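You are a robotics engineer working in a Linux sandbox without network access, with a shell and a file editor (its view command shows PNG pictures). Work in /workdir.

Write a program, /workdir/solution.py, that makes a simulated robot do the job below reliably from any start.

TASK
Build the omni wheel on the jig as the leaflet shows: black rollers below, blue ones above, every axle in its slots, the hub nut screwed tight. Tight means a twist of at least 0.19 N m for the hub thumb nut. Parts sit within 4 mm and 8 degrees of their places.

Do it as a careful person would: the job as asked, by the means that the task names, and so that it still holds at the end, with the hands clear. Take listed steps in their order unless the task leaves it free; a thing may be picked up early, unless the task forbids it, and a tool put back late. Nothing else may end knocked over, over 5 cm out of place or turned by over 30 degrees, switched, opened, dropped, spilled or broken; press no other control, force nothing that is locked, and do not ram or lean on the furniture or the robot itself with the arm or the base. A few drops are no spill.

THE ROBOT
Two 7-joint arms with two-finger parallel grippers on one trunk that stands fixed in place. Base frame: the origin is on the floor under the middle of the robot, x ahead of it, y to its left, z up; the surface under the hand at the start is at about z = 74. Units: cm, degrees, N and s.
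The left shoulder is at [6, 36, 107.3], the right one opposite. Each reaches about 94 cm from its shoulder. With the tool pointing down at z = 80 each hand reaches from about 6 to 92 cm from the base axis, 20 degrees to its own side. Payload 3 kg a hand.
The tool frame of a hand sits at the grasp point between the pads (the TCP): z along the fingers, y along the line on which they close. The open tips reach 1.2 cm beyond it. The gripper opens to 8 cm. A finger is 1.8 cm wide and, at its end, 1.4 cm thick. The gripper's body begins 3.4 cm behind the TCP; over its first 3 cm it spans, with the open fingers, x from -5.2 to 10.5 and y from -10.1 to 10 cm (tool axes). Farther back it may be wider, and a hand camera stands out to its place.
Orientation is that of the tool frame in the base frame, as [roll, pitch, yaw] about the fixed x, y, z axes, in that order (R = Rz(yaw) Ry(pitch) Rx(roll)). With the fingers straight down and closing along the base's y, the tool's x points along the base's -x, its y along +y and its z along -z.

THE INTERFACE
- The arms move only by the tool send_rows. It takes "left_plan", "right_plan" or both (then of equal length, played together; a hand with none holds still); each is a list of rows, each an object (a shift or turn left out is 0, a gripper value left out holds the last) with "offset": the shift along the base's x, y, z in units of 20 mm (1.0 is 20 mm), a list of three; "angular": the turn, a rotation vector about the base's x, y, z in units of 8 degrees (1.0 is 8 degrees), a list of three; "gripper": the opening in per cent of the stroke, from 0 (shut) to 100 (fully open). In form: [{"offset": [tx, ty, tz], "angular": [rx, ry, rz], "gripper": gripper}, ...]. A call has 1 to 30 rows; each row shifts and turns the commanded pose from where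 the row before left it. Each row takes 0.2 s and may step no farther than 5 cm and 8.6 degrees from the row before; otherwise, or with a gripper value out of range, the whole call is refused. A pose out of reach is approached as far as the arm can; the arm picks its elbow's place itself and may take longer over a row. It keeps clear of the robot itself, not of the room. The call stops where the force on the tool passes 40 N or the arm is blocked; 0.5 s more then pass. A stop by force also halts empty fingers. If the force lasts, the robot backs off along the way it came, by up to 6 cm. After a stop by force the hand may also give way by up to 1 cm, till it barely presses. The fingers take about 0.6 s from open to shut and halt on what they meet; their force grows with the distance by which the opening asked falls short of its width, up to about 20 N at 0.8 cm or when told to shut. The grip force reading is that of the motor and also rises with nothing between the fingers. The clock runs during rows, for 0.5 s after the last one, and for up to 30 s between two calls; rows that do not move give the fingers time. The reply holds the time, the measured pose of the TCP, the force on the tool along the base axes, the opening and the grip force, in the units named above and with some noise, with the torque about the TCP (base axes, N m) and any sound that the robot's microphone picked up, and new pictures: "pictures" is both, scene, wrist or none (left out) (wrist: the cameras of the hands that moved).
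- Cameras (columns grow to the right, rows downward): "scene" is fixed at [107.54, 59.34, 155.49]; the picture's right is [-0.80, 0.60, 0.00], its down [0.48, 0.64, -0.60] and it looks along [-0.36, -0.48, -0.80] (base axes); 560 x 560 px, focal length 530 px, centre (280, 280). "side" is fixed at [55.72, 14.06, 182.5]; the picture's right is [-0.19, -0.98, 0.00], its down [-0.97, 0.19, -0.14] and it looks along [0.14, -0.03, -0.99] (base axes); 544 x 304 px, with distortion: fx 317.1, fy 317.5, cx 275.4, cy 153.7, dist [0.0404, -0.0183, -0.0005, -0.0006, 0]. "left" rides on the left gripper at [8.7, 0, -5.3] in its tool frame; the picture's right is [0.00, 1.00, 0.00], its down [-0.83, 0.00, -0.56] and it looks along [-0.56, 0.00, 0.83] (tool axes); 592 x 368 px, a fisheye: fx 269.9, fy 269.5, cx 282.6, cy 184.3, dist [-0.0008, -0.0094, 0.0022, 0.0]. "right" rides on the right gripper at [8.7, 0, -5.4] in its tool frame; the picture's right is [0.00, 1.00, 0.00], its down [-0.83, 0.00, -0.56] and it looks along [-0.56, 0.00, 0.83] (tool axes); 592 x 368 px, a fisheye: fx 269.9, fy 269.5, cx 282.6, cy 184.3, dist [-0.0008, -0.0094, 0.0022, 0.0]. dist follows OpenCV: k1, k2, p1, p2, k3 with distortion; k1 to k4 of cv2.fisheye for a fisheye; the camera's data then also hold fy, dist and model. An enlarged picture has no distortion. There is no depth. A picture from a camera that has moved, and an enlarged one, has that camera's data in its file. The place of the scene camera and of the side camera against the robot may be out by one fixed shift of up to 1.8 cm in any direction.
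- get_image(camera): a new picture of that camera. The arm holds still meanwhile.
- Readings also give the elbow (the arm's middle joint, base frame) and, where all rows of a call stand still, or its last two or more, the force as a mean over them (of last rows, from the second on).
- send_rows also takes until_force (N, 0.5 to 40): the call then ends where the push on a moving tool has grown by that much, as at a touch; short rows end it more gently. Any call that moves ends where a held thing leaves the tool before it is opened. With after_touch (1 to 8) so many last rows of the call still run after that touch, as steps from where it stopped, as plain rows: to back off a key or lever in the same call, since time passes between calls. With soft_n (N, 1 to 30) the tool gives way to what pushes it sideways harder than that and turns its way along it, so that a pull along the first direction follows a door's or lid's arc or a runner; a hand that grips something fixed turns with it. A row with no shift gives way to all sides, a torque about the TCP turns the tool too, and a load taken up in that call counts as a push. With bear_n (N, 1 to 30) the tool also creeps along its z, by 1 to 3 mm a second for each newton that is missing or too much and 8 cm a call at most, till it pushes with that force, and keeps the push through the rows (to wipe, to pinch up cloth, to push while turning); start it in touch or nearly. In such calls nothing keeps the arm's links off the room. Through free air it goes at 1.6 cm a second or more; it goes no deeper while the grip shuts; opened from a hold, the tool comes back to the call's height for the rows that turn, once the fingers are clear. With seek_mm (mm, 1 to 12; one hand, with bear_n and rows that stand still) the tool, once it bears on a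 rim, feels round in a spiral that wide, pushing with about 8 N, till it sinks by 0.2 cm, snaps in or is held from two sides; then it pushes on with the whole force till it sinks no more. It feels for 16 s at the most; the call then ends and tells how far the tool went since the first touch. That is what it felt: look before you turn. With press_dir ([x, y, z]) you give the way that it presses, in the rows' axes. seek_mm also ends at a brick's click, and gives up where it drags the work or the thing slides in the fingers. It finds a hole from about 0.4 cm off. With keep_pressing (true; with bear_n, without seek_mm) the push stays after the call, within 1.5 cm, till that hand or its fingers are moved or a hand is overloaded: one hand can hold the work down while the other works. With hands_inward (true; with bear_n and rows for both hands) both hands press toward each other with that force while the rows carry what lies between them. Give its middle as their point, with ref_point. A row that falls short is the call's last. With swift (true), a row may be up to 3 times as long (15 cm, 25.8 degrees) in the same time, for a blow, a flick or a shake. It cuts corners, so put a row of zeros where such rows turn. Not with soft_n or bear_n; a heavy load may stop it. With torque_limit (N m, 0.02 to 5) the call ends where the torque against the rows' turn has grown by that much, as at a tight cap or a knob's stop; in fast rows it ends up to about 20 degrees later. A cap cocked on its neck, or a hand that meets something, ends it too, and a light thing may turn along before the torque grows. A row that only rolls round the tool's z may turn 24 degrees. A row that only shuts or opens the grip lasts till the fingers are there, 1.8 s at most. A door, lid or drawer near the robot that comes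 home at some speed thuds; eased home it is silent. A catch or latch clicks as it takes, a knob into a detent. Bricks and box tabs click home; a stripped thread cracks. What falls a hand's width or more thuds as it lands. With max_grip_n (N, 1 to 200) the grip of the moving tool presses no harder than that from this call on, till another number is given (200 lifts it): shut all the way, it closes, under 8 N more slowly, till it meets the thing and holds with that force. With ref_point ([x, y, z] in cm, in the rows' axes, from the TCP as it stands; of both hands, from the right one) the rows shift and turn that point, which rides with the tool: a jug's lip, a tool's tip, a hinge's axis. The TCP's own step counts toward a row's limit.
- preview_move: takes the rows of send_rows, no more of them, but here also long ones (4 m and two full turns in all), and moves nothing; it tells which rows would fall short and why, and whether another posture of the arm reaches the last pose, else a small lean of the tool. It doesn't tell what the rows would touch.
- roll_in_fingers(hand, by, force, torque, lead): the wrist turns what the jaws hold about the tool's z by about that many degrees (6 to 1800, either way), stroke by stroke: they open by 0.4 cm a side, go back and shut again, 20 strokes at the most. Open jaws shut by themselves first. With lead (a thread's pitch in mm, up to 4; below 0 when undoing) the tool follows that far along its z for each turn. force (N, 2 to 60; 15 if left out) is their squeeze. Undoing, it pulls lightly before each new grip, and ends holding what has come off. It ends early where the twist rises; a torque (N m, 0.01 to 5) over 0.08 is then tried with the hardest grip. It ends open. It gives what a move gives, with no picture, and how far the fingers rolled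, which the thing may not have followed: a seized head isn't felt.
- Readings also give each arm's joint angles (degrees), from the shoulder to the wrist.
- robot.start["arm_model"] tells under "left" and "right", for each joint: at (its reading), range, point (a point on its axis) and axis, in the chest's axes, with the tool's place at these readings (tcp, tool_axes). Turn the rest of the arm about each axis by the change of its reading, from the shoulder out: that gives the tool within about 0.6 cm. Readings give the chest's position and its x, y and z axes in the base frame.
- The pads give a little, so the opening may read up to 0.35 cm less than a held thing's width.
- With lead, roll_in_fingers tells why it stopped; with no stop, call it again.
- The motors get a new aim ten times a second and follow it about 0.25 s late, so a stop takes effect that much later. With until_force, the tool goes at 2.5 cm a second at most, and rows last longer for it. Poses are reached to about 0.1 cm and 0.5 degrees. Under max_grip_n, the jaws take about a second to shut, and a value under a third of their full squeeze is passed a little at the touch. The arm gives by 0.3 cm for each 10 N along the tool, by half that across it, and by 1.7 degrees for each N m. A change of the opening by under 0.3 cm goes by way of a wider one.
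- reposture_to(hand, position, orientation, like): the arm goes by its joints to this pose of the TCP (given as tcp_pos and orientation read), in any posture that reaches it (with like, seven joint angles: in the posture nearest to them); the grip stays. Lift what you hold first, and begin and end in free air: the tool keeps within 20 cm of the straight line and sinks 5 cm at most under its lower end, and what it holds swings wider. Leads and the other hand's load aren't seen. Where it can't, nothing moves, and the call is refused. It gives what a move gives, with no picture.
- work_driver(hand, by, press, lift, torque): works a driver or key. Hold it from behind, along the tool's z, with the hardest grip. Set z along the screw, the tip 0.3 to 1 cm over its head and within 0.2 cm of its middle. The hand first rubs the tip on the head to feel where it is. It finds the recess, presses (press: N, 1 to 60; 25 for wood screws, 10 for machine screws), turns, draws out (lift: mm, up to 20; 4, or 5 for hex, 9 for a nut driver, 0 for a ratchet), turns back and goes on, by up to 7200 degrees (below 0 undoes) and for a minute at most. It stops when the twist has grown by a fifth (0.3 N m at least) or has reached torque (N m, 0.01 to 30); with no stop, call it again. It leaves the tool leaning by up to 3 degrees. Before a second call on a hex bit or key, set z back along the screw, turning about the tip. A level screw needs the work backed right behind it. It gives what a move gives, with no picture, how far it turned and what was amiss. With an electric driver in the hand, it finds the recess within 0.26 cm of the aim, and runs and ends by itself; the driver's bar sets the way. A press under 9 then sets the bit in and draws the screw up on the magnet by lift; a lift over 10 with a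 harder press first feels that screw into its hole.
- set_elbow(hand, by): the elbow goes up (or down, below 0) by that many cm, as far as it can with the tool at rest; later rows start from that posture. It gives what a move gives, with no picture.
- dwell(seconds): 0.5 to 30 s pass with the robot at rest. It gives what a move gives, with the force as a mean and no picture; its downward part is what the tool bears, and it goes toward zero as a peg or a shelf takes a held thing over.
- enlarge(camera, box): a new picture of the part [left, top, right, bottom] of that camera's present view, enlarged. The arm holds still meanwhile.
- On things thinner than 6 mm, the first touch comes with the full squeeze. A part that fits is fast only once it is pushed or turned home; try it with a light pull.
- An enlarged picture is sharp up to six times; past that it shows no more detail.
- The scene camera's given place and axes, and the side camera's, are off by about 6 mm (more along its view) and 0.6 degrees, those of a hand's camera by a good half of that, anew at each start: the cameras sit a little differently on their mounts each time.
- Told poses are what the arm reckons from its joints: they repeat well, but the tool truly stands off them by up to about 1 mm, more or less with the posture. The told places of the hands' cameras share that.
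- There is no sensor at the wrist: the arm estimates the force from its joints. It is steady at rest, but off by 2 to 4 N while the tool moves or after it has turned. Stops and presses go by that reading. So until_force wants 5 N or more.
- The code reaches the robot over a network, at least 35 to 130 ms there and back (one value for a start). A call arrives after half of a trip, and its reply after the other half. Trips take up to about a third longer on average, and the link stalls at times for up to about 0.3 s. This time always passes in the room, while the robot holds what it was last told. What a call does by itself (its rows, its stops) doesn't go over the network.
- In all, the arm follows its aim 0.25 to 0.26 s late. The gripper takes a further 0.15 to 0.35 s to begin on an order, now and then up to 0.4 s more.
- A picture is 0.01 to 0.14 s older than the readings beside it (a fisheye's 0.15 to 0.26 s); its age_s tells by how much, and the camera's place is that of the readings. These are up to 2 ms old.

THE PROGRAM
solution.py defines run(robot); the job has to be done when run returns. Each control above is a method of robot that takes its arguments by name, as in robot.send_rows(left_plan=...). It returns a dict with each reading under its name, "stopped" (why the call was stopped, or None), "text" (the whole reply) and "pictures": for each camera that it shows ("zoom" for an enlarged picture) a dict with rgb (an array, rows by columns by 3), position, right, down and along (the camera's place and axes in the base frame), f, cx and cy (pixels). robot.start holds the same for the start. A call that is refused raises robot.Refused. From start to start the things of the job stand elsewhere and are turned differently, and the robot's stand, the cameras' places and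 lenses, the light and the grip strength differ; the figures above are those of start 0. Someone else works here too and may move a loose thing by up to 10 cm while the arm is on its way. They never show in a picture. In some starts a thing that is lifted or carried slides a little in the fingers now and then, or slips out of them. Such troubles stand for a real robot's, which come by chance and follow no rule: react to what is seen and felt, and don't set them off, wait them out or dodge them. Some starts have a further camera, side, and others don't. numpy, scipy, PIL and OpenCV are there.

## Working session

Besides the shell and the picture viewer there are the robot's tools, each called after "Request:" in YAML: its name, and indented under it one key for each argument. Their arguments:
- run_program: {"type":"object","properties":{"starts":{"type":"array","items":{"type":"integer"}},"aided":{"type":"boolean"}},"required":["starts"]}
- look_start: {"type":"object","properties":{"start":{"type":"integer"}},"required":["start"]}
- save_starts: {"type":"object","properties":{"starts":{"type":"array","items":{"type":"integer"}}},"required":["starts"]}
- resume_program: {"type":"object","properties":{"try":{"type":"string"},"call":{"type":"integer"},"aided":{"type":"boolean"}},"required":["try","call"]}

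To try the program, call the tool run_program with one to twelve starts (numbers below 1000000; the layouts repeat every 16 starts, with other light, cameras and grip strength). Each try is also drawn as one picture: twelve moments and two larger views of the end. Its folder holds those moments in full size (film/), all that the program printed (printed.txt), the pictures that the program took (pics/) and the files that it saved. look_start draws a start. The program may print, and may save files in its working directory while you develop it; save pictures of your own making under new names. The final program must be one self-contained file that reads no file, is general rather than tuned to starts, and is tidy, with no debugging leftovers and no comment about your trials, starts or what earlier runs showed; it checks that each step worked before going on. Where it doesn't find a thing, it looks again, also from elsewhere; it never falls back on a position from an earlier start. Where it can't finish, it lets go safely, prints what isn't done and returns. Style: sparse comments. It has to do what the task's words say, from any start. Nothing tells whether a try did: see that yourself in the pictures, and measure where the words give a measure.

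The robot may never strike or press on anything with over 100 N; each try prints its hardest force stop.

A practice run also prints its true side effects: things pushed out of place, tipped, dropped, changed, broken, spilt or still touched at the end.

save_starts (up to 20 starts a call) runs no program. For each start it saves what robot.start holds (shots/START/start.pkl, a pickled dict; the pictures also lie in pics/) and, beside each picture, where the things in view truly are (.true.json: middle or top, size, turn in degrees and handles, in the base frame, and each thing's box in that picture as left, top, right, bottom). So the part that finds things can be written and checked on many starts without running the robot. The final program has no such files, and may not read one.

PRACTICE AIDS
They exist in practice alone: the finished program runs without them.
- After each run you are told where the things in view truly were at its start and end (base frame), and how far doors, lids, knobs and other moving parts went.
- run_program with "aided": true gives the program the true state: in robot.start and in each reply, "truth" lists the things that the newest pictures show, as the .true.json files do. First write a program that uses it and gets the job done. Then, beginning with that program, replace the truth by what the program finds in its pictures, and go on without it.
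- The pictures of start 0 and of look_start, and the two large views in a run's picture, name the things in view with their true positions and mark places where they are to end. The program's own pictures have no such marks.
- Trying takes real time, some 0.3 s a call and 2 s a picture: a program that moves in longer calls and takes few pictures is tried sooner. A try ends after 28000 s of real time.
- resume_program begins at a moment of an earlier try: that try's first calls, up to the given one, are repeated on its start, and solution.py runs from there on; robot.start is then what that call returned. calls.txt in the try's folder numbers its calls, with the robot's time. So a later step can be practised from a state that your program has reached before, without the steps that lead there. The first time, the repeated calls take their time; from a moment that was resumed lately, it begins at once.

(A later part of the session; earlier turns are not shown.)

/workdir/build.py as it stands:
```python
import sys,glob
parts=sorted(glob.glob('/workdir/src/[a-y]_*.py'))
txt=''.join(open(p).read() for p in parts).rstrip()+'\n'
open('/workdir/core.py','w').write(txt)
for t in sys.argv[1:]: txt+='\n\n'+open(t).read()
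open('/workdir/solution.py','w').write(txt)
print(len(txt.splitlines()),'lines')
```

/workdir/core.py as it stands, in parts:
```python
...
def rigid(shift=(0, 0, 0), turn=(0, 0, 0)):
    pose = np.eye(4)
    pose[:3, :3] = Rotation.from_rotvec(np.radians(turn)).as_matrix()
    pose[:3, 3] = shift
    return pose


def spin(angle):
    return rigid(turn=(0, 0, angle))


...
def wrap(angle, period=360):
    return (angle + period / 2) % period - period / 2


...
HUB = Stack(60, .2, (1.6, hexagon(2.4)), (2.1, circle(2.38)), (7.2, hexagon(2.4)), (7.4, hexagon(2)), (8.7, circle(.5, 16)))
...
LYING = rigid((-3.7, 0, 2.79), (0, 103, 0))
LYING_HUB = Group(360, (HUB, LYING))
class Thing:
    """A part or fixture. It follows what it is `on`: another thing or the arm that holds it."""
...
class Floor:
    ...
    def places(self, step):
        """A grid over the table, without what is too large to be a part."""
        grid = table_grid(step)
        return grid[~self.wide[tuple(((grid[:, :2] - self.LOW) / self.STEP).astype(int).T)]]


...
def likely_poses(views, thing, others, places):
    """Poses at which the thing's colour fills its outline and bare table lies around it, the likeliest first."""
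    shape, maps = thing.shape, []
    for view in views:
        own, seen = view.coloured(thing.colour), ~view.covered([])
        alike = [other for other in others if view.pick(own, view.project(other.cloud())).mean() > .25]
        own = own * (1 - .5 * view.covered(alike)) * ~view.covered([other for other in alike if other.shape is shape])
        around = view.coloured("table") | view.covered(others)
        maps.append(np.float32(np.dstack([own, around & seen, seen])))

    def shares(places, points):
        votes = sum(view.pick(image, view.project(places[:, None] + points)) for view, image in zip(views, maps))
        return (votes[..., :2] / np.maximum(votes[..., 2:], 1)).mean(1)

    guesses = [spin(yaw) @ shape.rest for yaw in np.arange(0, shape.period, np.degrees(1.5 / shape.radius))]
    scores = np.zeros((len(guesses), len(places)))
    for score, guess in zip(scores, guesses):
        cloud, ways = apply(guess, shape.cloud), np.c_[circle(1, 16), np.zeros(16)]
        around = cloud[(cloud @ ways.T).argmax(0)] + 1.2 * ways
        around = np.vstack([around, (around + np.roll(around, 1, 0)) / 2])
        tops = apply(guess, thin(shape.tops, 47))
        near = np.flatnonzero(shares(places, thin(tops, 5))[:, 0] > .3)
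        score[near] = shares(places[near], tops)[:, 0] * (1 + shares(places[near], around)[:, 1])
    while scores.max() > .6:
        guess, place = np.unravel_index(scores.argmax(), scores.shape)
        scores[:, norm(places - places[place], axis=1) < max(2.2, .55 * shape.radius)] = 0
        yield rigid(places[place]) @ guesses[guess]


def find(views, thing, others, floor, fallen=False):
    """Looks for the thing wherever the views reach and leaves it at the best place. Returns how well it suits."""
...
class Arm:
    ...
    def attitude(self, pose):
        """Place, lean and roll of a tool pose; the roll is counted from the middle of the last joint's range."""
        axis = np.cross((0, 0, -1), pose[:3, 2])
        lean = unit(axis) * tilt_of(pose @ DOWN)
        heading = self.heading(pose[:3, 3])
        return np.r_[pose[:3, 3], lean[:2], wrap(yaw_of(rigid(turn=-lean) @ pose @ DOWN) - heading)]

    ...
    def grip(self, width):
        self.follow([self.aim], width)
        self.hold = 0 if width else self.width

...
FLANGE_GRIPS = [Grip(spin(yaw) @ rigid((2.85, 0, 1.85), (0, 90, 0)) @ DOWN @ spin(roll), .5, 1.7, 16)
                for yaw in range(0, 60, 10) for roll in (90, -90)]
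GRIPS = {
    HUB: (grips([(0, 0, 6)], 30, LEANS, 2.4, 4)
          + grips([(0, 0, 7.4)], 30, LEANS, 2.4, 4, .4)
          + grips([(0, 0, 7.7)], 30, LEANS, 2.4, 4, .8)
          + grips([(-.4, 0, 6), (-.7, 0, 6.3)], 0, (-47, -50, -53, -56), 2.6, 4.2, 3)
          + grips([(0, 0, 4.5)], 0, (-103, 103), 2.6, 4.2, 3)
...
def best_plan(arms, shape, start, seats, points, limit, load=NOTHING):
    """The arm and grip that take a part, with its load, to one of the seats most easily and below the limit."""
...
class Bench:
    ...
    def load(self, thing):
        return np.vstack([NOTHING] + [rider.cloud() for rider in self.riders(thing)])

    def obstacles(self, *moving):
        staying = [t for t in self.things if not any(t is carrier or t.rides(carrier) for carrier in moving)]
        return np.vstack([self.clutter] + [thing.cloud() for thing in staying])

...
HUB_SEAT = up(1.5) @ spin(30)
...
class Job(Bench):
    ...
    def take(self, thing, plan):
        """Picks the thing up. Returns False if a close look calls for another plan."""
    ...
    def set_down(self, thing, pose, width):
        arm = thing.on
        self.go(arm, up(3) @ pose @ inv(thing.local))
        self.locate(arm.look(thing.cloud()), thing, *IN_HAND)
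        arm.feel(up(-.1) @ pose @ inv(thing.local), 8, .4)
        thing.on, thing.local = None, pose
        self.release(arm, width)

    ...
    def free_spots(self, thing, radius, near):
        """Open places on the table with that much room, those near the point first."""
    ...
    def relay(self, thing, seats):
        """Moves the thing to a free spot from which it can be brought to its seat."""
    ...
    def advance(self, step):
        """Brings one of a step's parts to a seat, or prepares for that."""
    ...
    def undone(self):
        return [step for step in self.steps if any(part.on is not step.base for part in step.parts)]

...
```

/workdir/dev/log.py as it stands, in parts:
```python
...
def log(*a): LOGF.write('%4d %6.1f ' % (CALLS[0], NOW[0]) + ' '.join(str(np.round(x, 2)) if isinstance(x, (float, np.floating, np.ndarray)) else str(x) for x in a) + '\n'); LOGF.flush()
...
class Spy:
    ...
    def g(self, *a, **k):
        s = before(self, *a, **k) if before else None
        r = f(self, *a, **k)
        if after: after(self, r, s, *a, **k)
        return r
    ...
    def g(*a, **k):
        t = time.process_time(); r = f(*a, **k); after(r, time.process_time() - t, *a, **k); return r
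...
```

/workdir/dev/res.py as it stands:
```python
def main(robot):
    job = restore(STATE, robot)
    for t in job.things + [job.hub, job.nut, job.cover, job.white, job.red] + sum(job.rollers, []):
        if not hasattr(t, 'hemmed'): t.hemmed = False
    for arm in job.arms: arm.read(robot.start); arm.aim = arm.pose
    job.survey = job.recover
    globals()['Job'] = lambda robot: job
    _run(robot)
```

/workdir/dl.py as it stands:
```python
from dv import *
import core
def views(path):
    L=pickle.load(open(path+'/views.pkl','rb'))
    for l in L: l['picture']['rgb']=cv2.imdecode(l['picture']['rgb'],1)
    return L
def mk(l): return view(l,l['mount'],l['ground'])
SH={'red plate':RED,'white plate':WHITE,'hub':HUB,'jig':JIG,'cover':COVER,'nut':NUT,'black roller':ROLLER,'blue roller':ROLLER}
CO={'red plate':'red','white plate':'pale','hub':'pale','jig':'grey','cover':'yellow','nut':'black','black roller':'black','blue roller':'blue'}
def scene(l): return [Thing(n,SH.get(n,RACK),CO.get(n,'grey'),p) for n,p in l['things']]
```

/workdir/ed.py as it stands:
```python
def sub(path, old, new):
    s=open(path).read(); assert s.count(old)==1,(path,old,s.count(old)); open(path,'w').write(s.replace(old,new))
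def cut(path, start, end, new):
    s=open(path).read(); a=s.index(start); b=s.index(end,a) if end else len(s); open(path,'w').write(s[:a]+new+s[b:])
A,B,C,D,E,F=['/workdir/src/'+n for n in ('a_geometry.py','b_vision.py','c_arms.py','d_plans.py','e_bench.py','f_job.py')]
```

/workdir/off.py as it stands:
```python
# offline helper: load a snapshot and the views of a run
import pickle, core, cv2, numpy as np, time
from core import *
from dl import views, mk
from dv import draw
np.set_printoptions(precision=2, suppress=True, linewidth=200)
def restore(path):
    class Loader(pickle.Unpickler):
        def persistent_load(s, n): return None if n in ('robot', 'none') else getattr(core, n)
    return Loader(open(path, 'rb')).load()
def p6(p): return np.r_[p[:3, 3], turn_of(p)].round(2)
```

View /workdir/v/a.jpg

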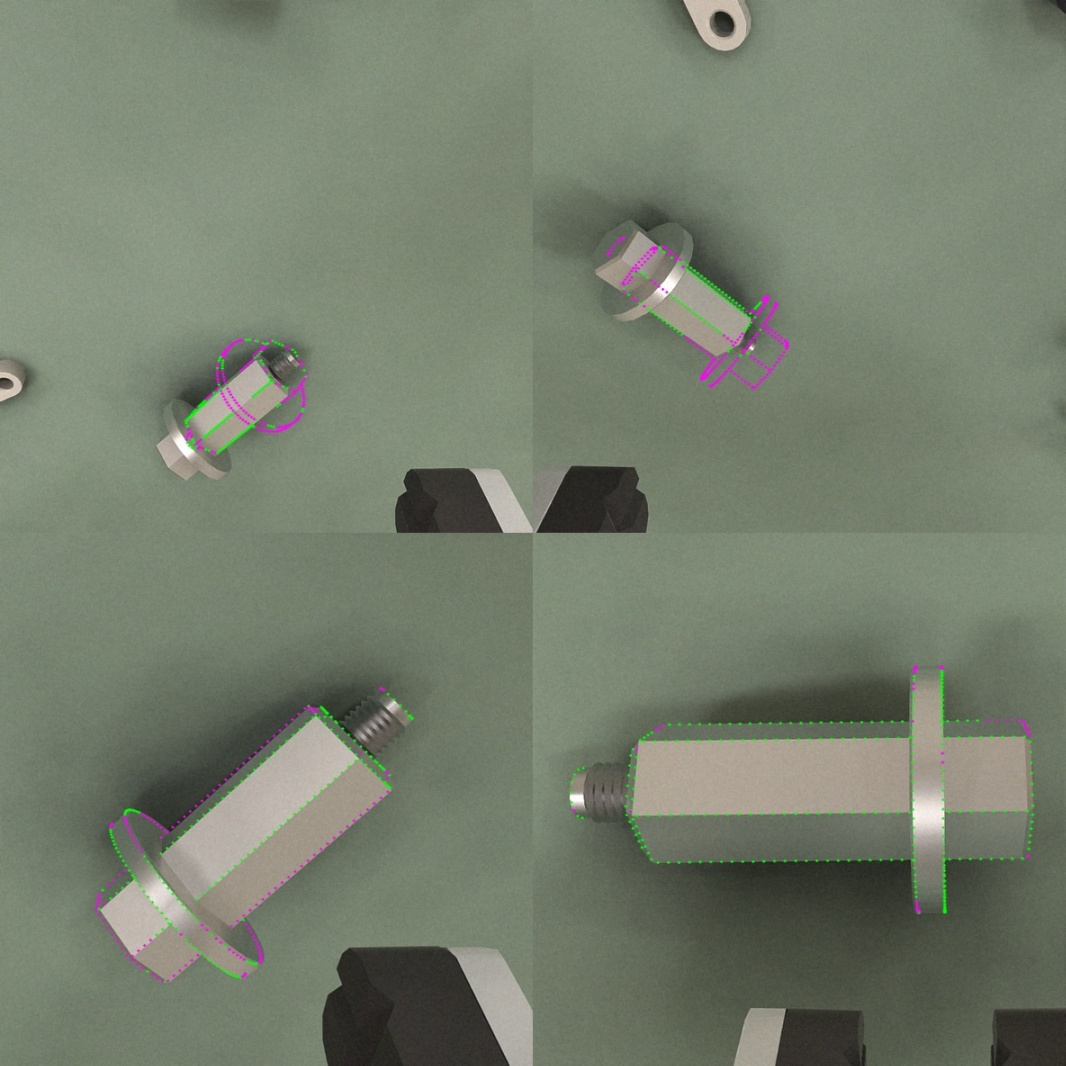

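```bash
cd /workdir && export OMP_NUM_THREADS=1 && python3 - <<'E'
from ed import *
sub(B,'''    guesses = [spin(yaw) @ shape.rest for yaw in np.arange(0, shape.period, np.degrees(1.5 / shape.radius))]
''','''    yaws = np.arange(0, shape.period, np.degrees(1.5 / shape.radius))
    guesses = [spin(yaw) @ shape.rest for yaw in yaws]
''')
sub(B,'''        scores[:, norm(places - places[place], axis=1) < max(2.2, .55 * shape.radius)] = 0
''','''        close = norm(places - places[place], axis=1) < max(2.2, .55 * shape.radius)
        scores[np.ix_(abs(wrap(yaws - yaws[guess], shape.period)) < 100, close)] = 0
''')
E
python3 build.py dev/log.py && grep -H "FIND.*lying" runs/0[0-2]*/log.txt | cut -c1-150
```

```text
1694 lines
runs/022_start65/log.txt:  52  133.4 FIND [17, 18] hub lying 0.56 edge 0.66 col 0.83 [  72.6   -14.34   74.02    0.58   -0.48 -123.56] cpu 34.95
runs/027_start520019/log.txt:  40  113.8 FIND [15, 16] hub lying 0.73 edge 0.73 col 0.93 [ 95.95 -47.79  74.03  -0.12   0.53  77.07] cpu 1.38
runs/027_start520019/log.txt:  49  152.1 FIND [19, 20] hub lying 0.74 edge 0.74 col 0.91 [ 95.96 -47.83  74.03  -0.18   0.52  76.94] cpu 1.38
runs/027_start520019/log.txt:  58  188.5 FIND [23, 24] hub lying 0.74 edge 0.74 col 0.92 [ 95.96 -47.83  74.03  -0.25   0.45  77.08] cpu 1.41
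runs/027_start520019/log.txt:  67  229.2 FIND [27, 28] hub lying 0.74 edge 0.74 col 0.92 [ 95.98 -47.84  74.04  -0.33   0.46  77.  ] cpu 1.38
runs/027_start520019/log.txt:  76  267.9 FIND [31, 32] hub lying 0.67 edge 0.67 col 0.93 [ 95.94 -47.82  74.02   0.18   0.75  76.78] cpu 1.3
runs/027_start520031/log.txt:  39  104.2 FIND [15, 16] hub lying 0.63 edge 0.72 col 0.84 [ 91.57 -38.04  73.96   0.08  -0.07 144.03] cpu 1.56
runs/029_start520019/log.txt:  40  115.2 FIND [1, 2] hub lying 0.19 edge 0.28 col 0.75 [ 95.84 -46.39  74.26  -1.29  -0.72 -83.45] cpu 7.17
runs/029_start520019/log.txt:  50  155.6 FIND [3, 4, 5, 6] hub lying 0.32 edge 0.37 col 0.85 [ 81.92 -27.69  73.35 -10.32 -13.11 -70.77] cpu 33.49
runs/029_start520019/log.txt:  62  224.6 FIND [9, 10, 11] hub lying 0.59 edge 0.66 col 0.85 [ 95.92 -47.82  74.06  -0.22   0.27  77.26] cpu 22.23
```

```bash
cd /workdir && export OMP_NUM_THREADS=1 && cat > t.py <<'E'
from off import *
job=restore('runs/029_start520019/state_34.pkl'); L=views('runs/029_start520019')
for ks in ([1,2],[3,4,5,6],[9,10,11],[1],[2]):
    V=[mk(L[k-1]) for k in ks]
    p=Thing('hub',LYING_HUB,'pale'); t=time.time()
    print(ks, find(V,p,job.things,job.floor,True), p6(p.pose), time.time()-t)
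E
python3 t.py
```

```text
Traceback (most recent call last):
  File "/workdir/t.py", line 2, in <module>
    job=restore('runs/029_start520019/state_34.pkl'); L=views('runs/029_start520019')
  File "/workdir/off.py", line 10, in restore
    return Loader(open(path, 'rb')).load()
           ~~~~~~~~~~~~~~~~~~~~~~~~~~~~~^^
AttributeError: 'Job' object has no attribute 'g'. Did you mean: 'go'?
```

```bash
cd /workdir && export OMP_NUM_THREADS=1 && sed -i "s#restore('runs/029_start520019/state_34.pkl')#restore('runs/027_start520019/state_44.pkl')#" t.py && python3 t.py
```

```text
[1, 2] 0.6957937 [ 95.95 -47.81  73.98   0.18   0.8   76.99] 4.296889543533325
[3, 4, 5, 6] 0.8310325 [ 96.36 -47.97  73.73   0.12  -0.29  78.17] 3.978095054626465
[9, 10, 11] 0.5899957899998195 [ 95.92 -47.82  74.06  -0.22   0.27  77.26] 40.518338441848755
[1] 0.65459055 [ 96.1  -47.93  73.86   0.09  -0.17  77.67] 1.54371976852417
[2] 0.8596646868611117 [ 95.98 -47.81  73.96  -0.3    0.47  77.04] 1.1650819778442383
```

```bash
cd /workdir && cat > t2.py <<'E'
STATE='/workdir/runs/028_start520019/state_32.pkl'
def _short(job):
    hub = job.hub; ALL = GRIPS[HUB]
    job.relay(hub, [job.jig.pose @ HUB_SEAT])
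    def lay(choice, yaws):
        GRIPS[HUB] = choice
        points = job.obstacles(hub)
        for spot in job.free_spots(hub, LYING_HUB.radius + 2, np.array([75, -40, 74]))[:4]:
            plan = best_plan(job.arms, HUB, hub.pose, [rigid(spot, (0, 0, yaw)) @ LYING for yaw in yaws], points, 60)
            if plan: break
        GRIPS[HUB] = ALL
        log('LAY', plan and (plan.arm.name, plan.grip.shut, plan.grip.cost, plan.arm.attitude(plan.take @ plan.grip.pose).round(0)))
        if not plan: return
        pose = plan.put @ inv(plan.take) @ hub.pose
        if job.take(hub, plan):
            job.set_down(hub, pose, plan.grip.wide); hub.stray = True
    lay(ALL, range(0, 360, 45))
    foot = [g for g in ALL if norm(g.pose[:3, 3]) < .01]
    for cost, yaws in ((15, (0, 30)), (17, (-30, 10)), (18.5, (90, 60))):
        lay([g for g in foot if abs(g.cost - cost) < .01], yaws)
    for k, yaws in ((0, (-90, -60)), (6, (120, 90)), (10, (0, 45))):
        lay(FLANGE_GRIPS[k:k + 2], yaws)
    while job.undone()[0] is job.steps[0]: job.advance(job.steps[0])
    Job.assemble = lambda job: None
Job.assemble = _short
E
python3 build.py dev/log.py dev/res.py t2.py
```

```text
1731 lines
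```

Request:
resume_program:
  try: "028_start520019"
  call: 32

```text
start 520019: the program ran to its end; ended at 392 s after 122 calls; force stops 0; side effects: none; picture: runs/030_start520019/film.png
truly, at the start (base frame, cm): wheel hub middle [94.0, -42.3, 78.3], turned 25.0 degrees; red spoke plate middle [78.8, 8.1, 74.7], turned -34.0 degrees; white spoke plate middle [80.1, -23.5, 75.2], turned 54.0 degrees; yellow cover plate middle [75.6, 27.4, 74.7], turned -90.0 degrees; black roller middle [62.0, 21.5, 75.6], turned -90.0 degrees; black roller middle [62.0, 16.9, 75.6], turned -90.0 degrees; black roller middle [62.0, 12.3, 75.6], turned -90.0 degrees; black roller middle [62.0, 7.7, 75.6], turned -90.0 degrees; black roller middle [62.0, 3.1, 75.6], turned -90.0 degrees; black roller middle [62.0, -1.5, 75.6], turned -90.0 degrees; blue roller middle [62.0, -10.5, 75.6], turned -90.0 degrees; blue roller middle [62.0, -15.1, 75.6], turned -90.0 degrees; blue roller middle [62.0, -19.7, 75.6], turned -90.0 degrees; blue roller middle [62.0, -24.3, 75.6], turned -90.0 degrees; blue roller middle [62.0, -28.9, 75.6], turned -90.0 degrees; blue roller middle [62.0, -33.5, 75.6], turned -90.0 degrees
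truly, at the end (base frame, cm): wheel hub middle [78.0, -6.0, 79.7], turned -150.0 degrees; red spoke plate middle [78.8, 8.1, 74.7], turned -34.0 degrees; white spoke plate middle [80.1, -23.5, 75.2], turned 54.0 degrees; yellow cover plate middle [75.6, 27.4, 74.7], turned -90.0 degrees; black roller middle [62.0, 21.5, 75.6], turned -90.0 degrees; black roller middle [62.0, 16.9, 75.6], turned -90.0 degrees; black roller middle [62.0, 12.3, 75.6], turned -90.0 degrees; black roller middle [62.0, 7.7, 75.6], turned -90.0 degrees; black roller middle [62.0, 3.1, 75.6], turned -90.0 degrees; black roller middle [62.0, -1.5, 75.6], turned -90.0 degrees; blue roller middle [62.0, -10.5, 75.6], turned -90.0 degrees; blue roller middle [62.0, -15.1, 75.6], turned -90.0 degrees; blue roller middle [62.0, -19.7, 75.6], turned -90.0 degrees; blue roller middle [62.0, -24.3, 75.6], turned -90.0 degrees; blue roller middle [62.0, -28.9, 75.6], turned -90.0 degrees; blue roller middle [62.0, -33.5, 75.6], turned -90.0 degrees
Setback: the right hand was stopped on its way
The wheel is built and its nut is tight.
```

```bash
cd /workdir && grep -n "LAY\|held\|locate\|TROUBLE\|STOP\|SHORT\|follow right 1 0\|TWIST\|SETTLE" runs/030_start520019/log.txt | cut -c1-260; grep -n -B6 -A3 TROUBLE runs/030_start520019/log.txt | cut -c1-400
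```

```text
4:  33   92.2 RELAY
5:  33   92.2 STOPOVER hub ('right', np.float64(8.68), 2.4, array([ 93.9, -42.4,  81.4,  -3.1, -29.8, 133.2]), array([ 68. ,  -6. ,  81.4, -30. ,   0. ,  19.2]))
8:  35  102.7    locate 1 hub match 0.96 moved [-0.03  0.08  0.03] [0.05 0.04 0.65] at [ 93.91 -42.32  74.03   0.06   0.03  24.69]
11:  38  107.5      follow right 1 0 {} err [-0.05  0.01  0.04] [-0.23 -0.02  0.01] w 2.37 F [ 0.2 -0.5  0.8] T [ 0.17 -0.21  0.03] j3 33.9
15:  41  115.1    held 2 hub match 0.92 moved [-0.07  0.02  0.03] [ 0.86 -0.2  -0.34] at [ 67.96  -5.97  76.99   0.95   0.25 -60.25]
19:  44  120.9 LAY ('right', 2.6, 8.0, array([68., -7., 80., 43., 25., 50.]))
22:  46  127.3    locate 3 hub match 0.8 moved [-0.03  0.03 -0.01] [-0.14  0.19  0.58] at [ 67.97  -5.97  74.01  -0.22   0.11 -59.42]
25:  49  132.2      follow right 1 0 {} err [-0.05 -0.01 -0.03] [-0.09  0.19 -0.04] w 2.73 F [0.2 2.8 0.7] T [-0.18 -0.04 -0.02] j3 53.0
29:  52  140.4    held 4 hub match 0.79 moved [-0.12 -0.02  0.16] [-0.21 -0.31 -0.02] at [  88.59  -40.02   79.87   -0.16 -103.03    0.39]
30:  53  143.3    STOP send_rows stopped in row 8 (right hand): the arm was blocked (forearm on something outside); the commanded pose is now the measured one
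33:  55  145.6    STOP send_rows stopped in row 4 (right hand): the arm was blocked; the commanded pose is now the measured one
35:  55  145.6 TROUBLE the right hand was stopped on its way
39:  56  147.6 RELAY
40:  56  147.6 STOPOVER hub ('right', np.float64(14.58), 2.6, array([ 82.4, -40. ,  76.1,  -0. , -50. , 138. ]), array([68. , -6.7, 80.3, 53. , -0. , 19.7]))
43:  58  157.2    locate 5 hub match 0.76 moved [-0.08 -0.19 -0.03] [ 0.04 -0.11 -0.01] at [  88.62  -40.19   76.76    0.02 -103.11   -0.04]
46:  61  162.2      follow right 1 0 {} err [-0.02 -0.05 -0.05] [ 0.03  0.01 -0.01] w 2.73 F [ 0.5  1.4 -2.2] T [-0.23  0.04 -0.13] j3 3.8
50:  64  170.8    held 6 hub match 0.86 moved [-0.09 -0.07 -0.12] [-0.92 -0.12 -0.  ] at [ 67.99  -6.12  76.95  -0.56  -1.07 -89.82]
54:  67  177.2 LAY ('right', 2.6, 8.3, array([68., -7., 80., 53., -0., 20.]))
57:  69  181.2    locate 7 hub match 0.78 moved [ 0.05  0.1  -0.  ] [-0.02  0.25 -0.13] at [ 68.05  -5.9   74.02  -0.21   0.18 -90.13]
60:  72  186.7      follow right 1 0 {} err [-0.01  0.02  0.08] [-0.08 -0.    0.04] w 2.73 F [0.1 2.4 0.8] T [-0.14  0.16  0.01] j3 42.8
64:  75  194.7    held 8 hub match 0.89 moved [-0.14  0.04  0.02] [-0.05 -0.24  0.02] at [ 87.43 -42.56  79.75 -40.03 -97.03 -32.13]
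68:  78  201.0 LAY None
69:  78  201.0 LAY None
70:  78  201.0 LAY None
71:  78  201.0 LAY ('right', 0.5, 16, array([ 86., -41.,  79.,  -9.,  -9.,   3.]))
74:  80  206.9    locate 9 hub match 0.79 moved [0.01 0.05 0.04] [-0.43 -0.62 -0.4 ] at [ 87.63 -42.56  76.83 -40.75 -97.67 -32.16]
77:  83  211.7      follow right 1 0 {} err [-0.04  0.    0.02] [-0.06  0.13  0.2 ] w 0.55 F [ 0.6 -0.4 -0.9] T [-0.08  0.26 -0.02] j3 -22.7
81:  86  220.0    held 10 hub match 0.78 moved [-0.24  0.03 -0.16] [-0.43 -0.06 -0.14] at [ 84.71 -36.29  79.63  78.45 -78.56  62.64]
85:  89  226.6 LAY ('right', 0.5, 16, array([ 84., -39.,  79.,  12., -30., 133.]))
88:  91  230.4    locate 11 hub match 0.84 moved [ 0.08 -0.    0.04] [0.99 0.27 0.08] at [ 85.08 -36.3   76.83  79.62 -79.22  61.92]
91:  94  235.3      follow right 1 0 {} err [ 0.01 -0.01 -0.02] [ 0.05 -0.25 -0.11] w 0.55 F [-1.5 -1.2  0.4] T [ 0.22 -0.09  0.01] j3 22.7
95:  97  243.6    held 12 hub match 0.81 moved [-0.08 -0.05 -0.08] [ 0.77 -0.6   0.15] at [  86.84  -43.34   79.65    1.3  -118.5   -82.11]
99: 100  249.7 LAY ('right', 0.5, 16, array([ 85., -41.,  79.,  -6., -15., -10.]))
102: 102  253.6    locate 13 hub match 0.83 moved [-0.07 -0.05 -0.  ] [-0.36 -0.37 -0.37] at [  86.78  -43.25   76.79   -0.27 -119.03  -81.49]
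105: 105  258.6      follow right 1 0 {} err [ 0.07  0.01 -0.04] [-0.12  0.01 -0.1 ] w 0.55 F [ 1.4 -1.   0.6] T [ 0.03  0.29 -0.16] j3 -27.1
109: 108  265.6    held 14 hub match 0.82 moved [-0.02 -0.02 -0.04] [-0.03 -0.35 -0.38] at [ 82.31 -42.57  79.77  81.47 105.83 105.86]
115: 111  271.7 RELAY
116: 111  271.7 STOPOVER hub None
117: 111  271.7 STOPOVER hub ('right', np.float64(17.72), 2.6, array([ 82.4, -42.6,  76.8,  12. , -12. ,   4.9]), array([  79. ,  -34.3,   76.8,  -17. ,    0. , -136.3]))
120: 113  299.5    locate 15 hub match 0.86 moved [0.03 0.03 0.02] [-0.51  0.8  -0.12] at [ 82.42 -42.58  76.81  82.45 106.9  104.73]
123: 116  304.8      follow right 1 0 {} err [ 0.   -0.01 -0.06] [-0.13  0.11 -0.12] w 2.73 F [ 0.2  0.  -0.6] T [-0.03  0.14 -0.12] j3 -17.2
127: 119  313.2    held 16 hub match 0.84 moved [-0.09 -0.08 -0.02] [-0.42 -0.01 -0.6 ] at [ 78.94 -34.38  79.71  99.9  -26.96  21.07]
133: 122  319.1 RELAY
134: 122  319.1 STOPOVER hub ('right', np.float64(14.13), 2.6, array([  79. ,  -40.6,   76.1,   53. ,   -0. , -131.4]), array([68.4, -6.6, 80.3, 43.3, 25. , 49.7]))
137: 124  330.7    locate 17 hub match 0.83 moved [ 0.07  0.13 -0.03] [-0.07  0.29 -0.64] at [ 79.07 -34.17  76.76 100.13 -27.21  20.69]
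140: 127  336.3      follow right 1 0 {} err [0.02 0.08 0.03] [-0.22  0.01 -0.16] w 2.73 F [-1.4  1.   0.1] T [0.06 0.06 0.17] j3 -23.4
144: 131  347.2    held 18 hub match 0.87 moved [-0.09 -0.12  0.02] [-1.28 -0.03 -0.16] at [  67.8    -6.21   77.06   -1.01   -1.51 -120.32]
152: 136  358.3    locate 19 hub match 0.91 moved [-0.01 -0.06 -0.06] [ 0.18  0.03 -0.32] at [  67.99   -6.06   73.96    0.08    0.2  -120.32]
155: 139  363.1      follow right 1 0 {} err [ 0.04 -0.02 -0.  ] [-0.38  0.17  0.22] w 2.39 F [0.3 0.9 1.2] T [-0.06  0.04 -0.08] j3 -28.0
159: 142  368.1    locate 20 jig match 0.75 moved [-0.13  0.04 -0.09] [0.06 0.08 0.05] at [ 77.86  -5.91  73.91   0.12  -0.09 179.67]
160: 142  368.1    held 20 hub match 0.92 moved [-0.09  0.05  0.02] [ 0.27 -0.22 -0.21] at [  77.89   -5.9    79.28    0.04    0.38 -150.73]
162: 144  370.3    locate 21 jig match 0.73 moved [-0.   -0.01 -0.1 ] [ 0.05  0.03 -0.01] at [ 77.85  -5.92  73.9    0.05  -0.08 179.66]
163: 144  370.3    held 21 hub match 0.91 moved [-0.01 -0.01 -0.02] [-0.12  0.09  0.1 ] at [  77.89   -5.91   77.6    -0.12    0.26 -150.13]
166: 147  373.6    locate 22 jig match 0.74 moved [ 0.03  0.03 -0.1 ] [ 0.09 -0.   -0.05] at [ 77.88  -5.89  73.9   -0.    -0.14 179.61]
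167: 147  373.6    held 22 hub match 0.89 moved [ 0.03  0.03 -0.  ] [ 0.21 -0.04 -0.08] at [  77.87   -5.89   75.38    0.19    0.14 -150.6 ]
171: 150  377.3    locate 23 jig match 0.79 moved [-0.02 -0.01 -0.11] [-0.13 -0.07 -0.03] at [ 77.87  -5.91  73.89  -0.11   0.21 179.58]
172: 150  377.3    locate 23 hub match 0.89 moved [-0.01 -0.02  0.01] [ 0.5  -0.05 -0.21] at [  77.85   -5.93   75.4     0.28    0.43 -150.62]
29-  52  140.4    held 4 hub match 0.79 moved [-0.12 -0.02  0.16] [-0.21 -0.31 -0.02] at [  88.59  -40.02   79.87   -0.16 -103.03    0.39]
30-  53  143.3    STOP send_rows stopped in row 8 (right hand): the arm was blocked (forearm on something outside); the commanded pose is now the measured one
31-  53  143.3      follow right 8 None {'until_force': 8} err [ 0.01 -0.21  0.6 ] [-0.3  -0.43 -0.12] w 2.73 F [ 0.8  0.3 -0.9] T [0.08 0.21 0.03] j3 -26.2
32-  54  144.3      follow right 1 4.2 {} err [ 0.   -0.03  0.  ] [ 0. -0.  0.] w 4.22 F [ 0.3 -0.1  0.1] T [0.1  0.18 0.08] j3 -26.2
33-  55  145.6    STOP send_rows stopped in row 4 (right hand): the arm was blocked; the commanded pose is now the measured one
34-  55  145.6      follow right 8 None {} err [ 2.4  -0.76 -1.72] [-0.06 -0.2  -0.18] w 4.22 F [ 0.4 -1.2  0. ] T [0.21 0.12 0.28] j3 -19.4
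35:  55  145.6 TROUBLE the right hand was stopped on its way
36-  55  145.6 SNAP 55
37-  55  145.6 RECOVER
38-  56  147.6      follow right 7 None {} err [ 0.28 -0.09  0.07] [-0. -0.  0.] w 4.22 F [-0.1 -0.2  0.9] T [0.19 0.2  0.2 ] j3 7.8
```

```bash
cd /workdir && grep -H "blocked" runs/*/log.txt runs/*/calls.txt | cut -c1-220 | head -20; ls runs/030_start520019/film; sed -n '19,40p' runs/030_start520019/log.txt | cut -c1-200; sed -n '18,26p' runs/030_start520019/calls.txt | cut -c1-300
```

```text
runs/030_start520019/log.txt:  53  143.3    STOP send_rows stopped in row 8 (right hand): the arm was blocked (forearm on something outside); the commanded pose is now the measured one
runs/030_start520019/log.txt:  55  145.6    STOP send_rows stopped in row 4 (right hand): the arm was blocked; the commanded pose is now the measured one
00_0s.png
01_22s.png
02_46s.png
03_69s.png
04_90s.png
05_118s.png
06_157s.png
07_195s.png
08_232s.png
09_299s.png
10_351s.png
11_392s.png
  44  120.9 LAY ('right', 2.6, 8.0, array([68., -7., 80., 43., 25., 50.]))
  44  120.9    route right [69.9 -9.3 82.9 43.3 25.  52.3] h 87.0 cpu 0.03
  45  127.3      follow right 23 4.2 {} err [-0.01 -0.05 -0.  ] [ 0.12 -0.01  0.02] w 4.18 F [-3.  -3.  -3.1] T [ 0.5   0.14 -0.44] j3 53.9
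  46  127.3    locate 3 hub match 0.8 moved [-0.03  0.03 -0.01] [-0.14  0.19  0.58] at [ 67.97  -5.97  74.01  -0.22   0.11 -59.42]
  47  129.2      follow right 5 None {} err [-0.01 -0.05  0.01] [-0.09  0.19 -0.04] w 4.18 F [-2.2 -3.9 -2.2] T [ 0.35 -0.03 -0.24] j3 53.4
  48  130.9      follow right 6 None {'until_force': 12} err [-0.06 -0.01 -0.04] [-0.09  0.19 -0.04] w 4.18 F [ 0.3  2.8 -0.5] T [-0.12  0.07  0.05] j3 53.0
  49  132.2      follow right 1 0 {} err [-0.05 -0.01 -0.03] [-0.09  0.19 -0.04] w 2.73 F [0.2 2.8 0.7] T [-0.18 -0.04 -0.02] j3 53.0
  50  134.2      follow right 7 None {} err [0.04 0.03 0.01] [-0.06  0.14 -0.02] w 2.73 F [-1.   0.9 -0.5] T [-0.11 -0.07 -0.24] j3 54.9
  50  134.2    route right [ 82.4 -40.   79.   -0.1 -53.  137.7] h 84.31 cpu 0.15
  51  140.4      follow right 27 None {} err [ 0.   -0.02 -0.04] [-0.15  0.28  0.12] w 2.73 F [ 1.9  2.6 -2.2] T [ 0.03 -0.19 -0.38] j3 -28.8
  52  140.4    held 4 hub match 0.79 moved [-0.12 -0.02  0.16] [-0.21 -0.31 -0.02] at [  88.59  -40.02   79.87   -0.16 -103.03    0.39]
  53  143.3    STOP send_rows stopped in row 8 (right hand): the arm was blocked (forearm on something outside); the commanded pose is now the measured one
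  53  143.3      follow right 8 None {'until_force': 8} err [ 0.01 -0.21  0.6 ] [-0.3  -0.43 -0.12] w 2.73 F [ 0.8  0.3 -0.9] T [0.08 0.21 0.03] j3 -26.2
  54  144.3      follow right 1 4.2 {} err [ 0.   -0.03  0.  ] [ 0. -0.  0.] w 4.22 F [ 0.3 -0.1  0.1] T [0.1  0.18 0.08] j3 -26.2
  55  145.6    STOP send_rows stopped in row 4 (right hand): the arm was blocked; the commanded pose is now the measured one
  55  145.6      follow right 8 None {} err [ 2.4  -0.76 -1.72] [-0.06 -0.2  -0.18] w 4.22 F [ 0.4 -1.2  0. ] T [0.21 0.12 0.28] j3 -19.4
  55  145.6 TROUBLE the right hand was stopped on its way
  55  145.6 SNAP 55
  55  145.6 RECOVER
  56  147.6      follow right 7 None {} err [ 0.28 -0.09  0.07] [-0. -0.  0.] w 4.22 F [-0.1 -0.2  0.9] T [0.19 0.2  0.2 ] j3 7.8
  56  147.6 RELAY
  56  147.6 STOPOVER hub ('right', np.float64(14.58), 2.6, array([ 82.4, -40. ,  76.1,  -0. , -50. , 138. ]), array([68. , -6.7, 80.3, 53. , -0. , 19.7]))
18 46.0 s enlarge
19 53.3 s send_rows
20 54.3 s send_rows
21 59.9 s send_rows
22 60.0 s enlarge
23 64.3 s send_rows
24 64.5 s enlarge
25 68.9 s send_rows
26 69.0 s enlarge
```

View /workdir/runs/030_start520019/film.png

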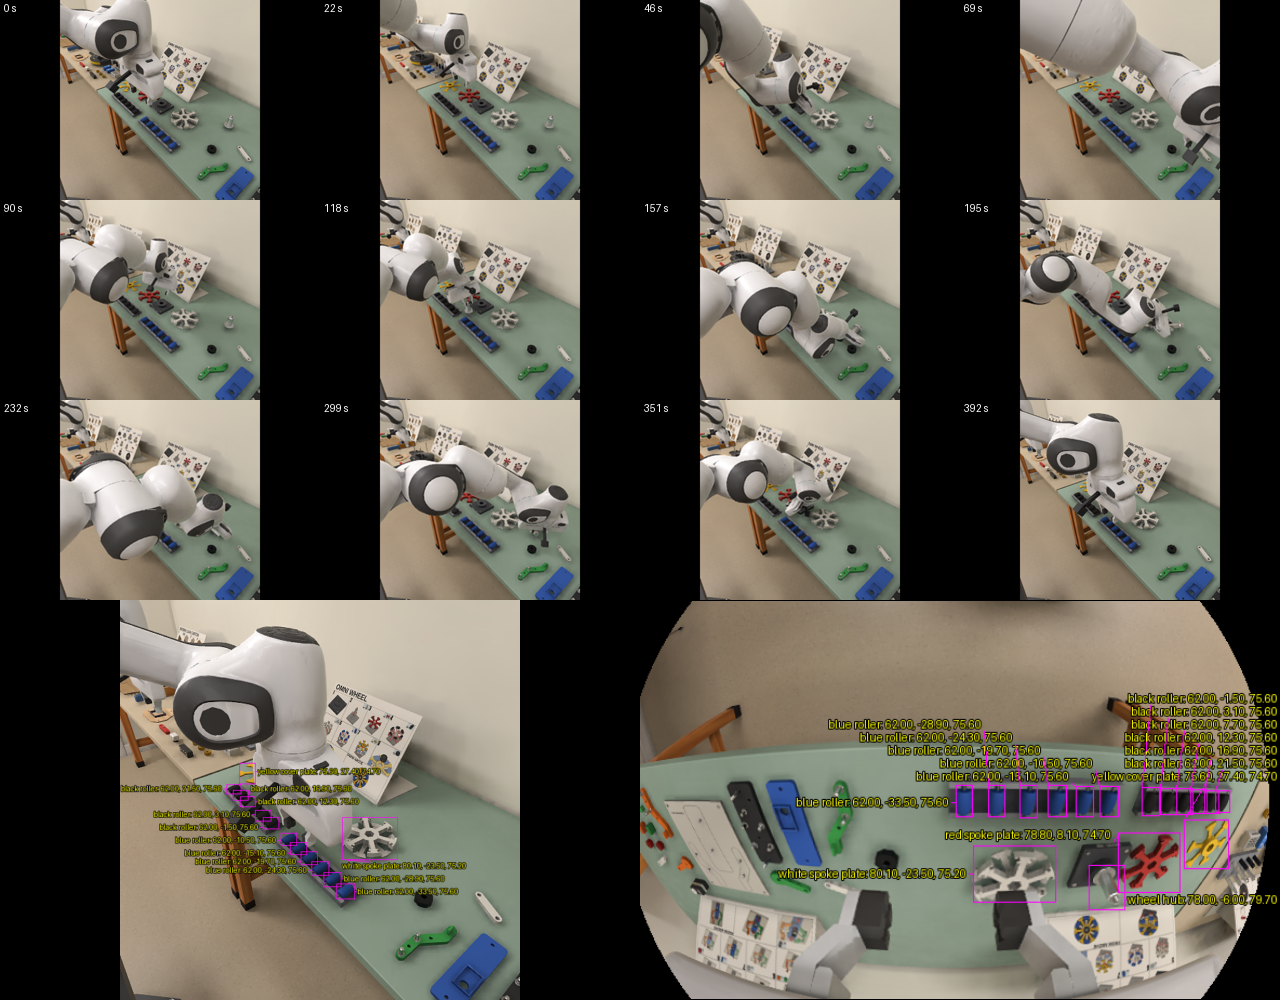

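```bash
cd /workdir && cat dry.py; python3 -c "
import pickle;print(pickle.load(open('snaps.pkl','rb')))"
```

```text
"""kinematic dry run of the planning on the recorded layouts"""
import sys,pickle,time,traceback
from core import *
import core
np.set_printoptions(precision=1,suppress=True,linewidth=190)
LAY=pickle.load(open('layouts.pkl','rb'))
LASTT=[]
_T=Trouble.__init__
Trouble.__init__=lambda s,*a:(LASTT.append(a),_T(s,*a))[1]
class Fake:
    class Refused(Exception): pass
    def __init__(s,shift):
        s.start=pickle.load(open('shots/0/start.pkl','rb')); s.state={k:v for k,v in s.start.items() if k.startswith(('left_','right_'))}
        s.rows=0; s.calls=0; s.issues=[]; s.turned=0
    def send_rows(s,**k):
        s.calls+=1; J=s.job
        for arm in J.arms:
            rows=k.get(arm.name+'_plan')
            if not rows: continue
            assert len(rows)<=30
            for r in rows:
                s.rows+=1; p=arm.pose.copy(); t=np.array(r['angular'])*8; o=np.array(r['offset'])*2
                pure=norm(np.cross(t,p[:3,2]))<.05 and norm(o)<.05
                assert norm(o)<=5 and norm(t)<=(24 if pure else 8.6),(o,t)
                p[:3,:3]=rigid(turn=t)[:3,:3]@p[:3,:3]; p[:3,3]+=o; arm.pose=p
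                if 'gripper' in r: arm.width=r['gripper']*.08 or s.shut
                if arm.slack(p)<.1 or abs(arm.attitude(p)[5])>150: s.issues.append('reach %s %.1f %s'%(arm.name,arm.slack(p),arm.attitude(p)))
                load=[t for t in J.things if t.rides(arm)]
                pts=np.vstack([J.clutter]+[t.cloud() for t in J.things if t not in load and t is not s.target])
                r_=room(p,arm.width,pts)
                if r_<-.12: s.issues.append('room %.2f %s %s'%(r_,s.target and s.target.name,arm.attitude(p)))
                if load and 'until_force' not in k and 'torque_limit' not in k:
                    c=np.vstack([t.cloud() for t in load])
                    for t in J.things:
                        if t not in load and norm(t.centre()-load[0].centre())<25:
                            l=apply(inv(t.pose),c); n=(t.shape.inside(l)&t.shape.inside(l+(0,0,.1))&t.shape.inside(l-(0,0,.1))).sum()
                            if n>3: s.issues.append('hit %s %s %d'%(load[0].name,t.name,n))
            s.state[arm.name+'_tcp_pos']=list(p[:3,3]); s.state[arm.name+'_orientation']=list(Rotation.from_matrix(p[:3,:3]).as_euler('xyz',degrees=True)); s.state[arm.name+'_grip_width']=arm.width
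        return dict(s.state,stopped=None)
class Dry(Job):
    def survey(s):
        P=LAY[s.k]['poses']; s.clutter=LAY[s.k]['clutter']
        for t,n in ((s.jig,'jig'),(s.hub,'hub'),(s.red,'red'),(s.white,'white'),(s.cover,'yellow'),(s.nut,'nut'),(s.racks[0],'blackrack'),(s.racks[1],'bluerack')):
            t.pose=P[n]; s.things.append(t)
        s.things+=s.rollers[0]+s.rollers[1]
    def locate(s,*a,**k): return 1
    def inspect(s,*a,**k): return 1
    def take(s,thing,plan):
        s.robot.target=thing; s.robot.shut=plan.grip.shut
        s.trace.append({'bla':'k','blu':'b'}.get(thing.name[:3],thing.name[:3])+plan.arm.name[0].upper()+'%.0f'%plan.cost+('>' if s.way_out(thing)[:2].any() else ''))
        return super().take(thing,plan)
    def relay(s,*a): s.trace.append('relay'); return super().relay(*a)
    def turn_wheel(s,*a):
        y=yaw_of(s.hub.pose); r=super().turn_wheel(*a); s.trace[-1]='(%d %s)'%(round(wrap(yaw_of(s.hub.pose)-y)),s.trace[-1][3:]); return r
    def thread_left(s,arm):
        s.left=getattr(s,'left',1.3)-.3; s.robot.target=s.nut; s.robot.shut=4.1; s.nut.local=up(1.5+s.left); return s.left
    def tighten(s,arm,*a): s.trace.append('screw %s lean %.0f'%(arm.name,tilt_of(arm.pose@DOWN))); return 1
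    def centre(s): s.robot.target=s.cover; s.robot.shut=5.4; n=s.robot.calls; super().centre(); s.trace.append("centre%d"%(s.robot.calls-n))
    def recover(s): raise RuntimeError('trouble')
class NoView:
    pass
Arm.look=lambda *a,**k: NoView()
def dry(k,shift=(0,0,0),cls=Dry):
    R=Fake(shift); J=cls(R); J.robot=R; R.job=J; J.racks[0].shape=J.racks[1].shape=RACK; R.target=None; J.k=k; J.trace=[]; t0=time.process_time()
    for a in J.arms: a.shoulder=a.shoulder+shift
    try: J.build()
    except Exception as e: J.trace.append('FAIL '+repr(e.__context__ or e)+repr(LASTT)+' '+traceback.format_exc().split('\n')[-4].strip()[:80])
    print(k,J.jig.pose[:2,3],' '.join(J.trace),'| %ds cpu %d'%(R.rows*.2+R.calls*.7,time.process_time()-t0),flush=True)
    seen=set()
    for i in R.issues:
        key=i.split()[0]+i.split()[1 if i[0]!='r' or i[1]=='e' else 2]
        if key not in seen: seen.add(key); print('    ',i)
    return J
if __name__=='__main__':
    shift=np.array([float(sys.argv[1]),float(sys.argv[2]),0])
    for k in map(int,sys.argv[3:]): dry(k,shift)
{2: 'runs/027_start520018/state_30.pkl', 6: 'runs/020_start38/state_32.pkl', 8: 'runs/027_start520024/state_32.pkl', 13: 'runs/027_start520029/state_30.pkl', 0: 'runs/027_start520016/state_30.pkl', 1: 'runs/021_start49/state_30.pkl', 3: 'runs/027_start520019/state_32.pkl', 4: 'runs/021_start52/state_30.pkl', 5: 'runs/021_start53/state_30.pkl', 7: 'runs/021_start55/state_30.pkl', 9: 'runs/021_start57/state_30.pkl', 10: 'runs/021_start58/state_30.pkl', 11: 'runs/021_start59/state_30.pkl', 12: 'runs/027_start520028/state_32.pkl', 14: 'runs/027_start520014/state_30.pkl', 15: 'runs/027_start520031/state_32.pkl'}
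```

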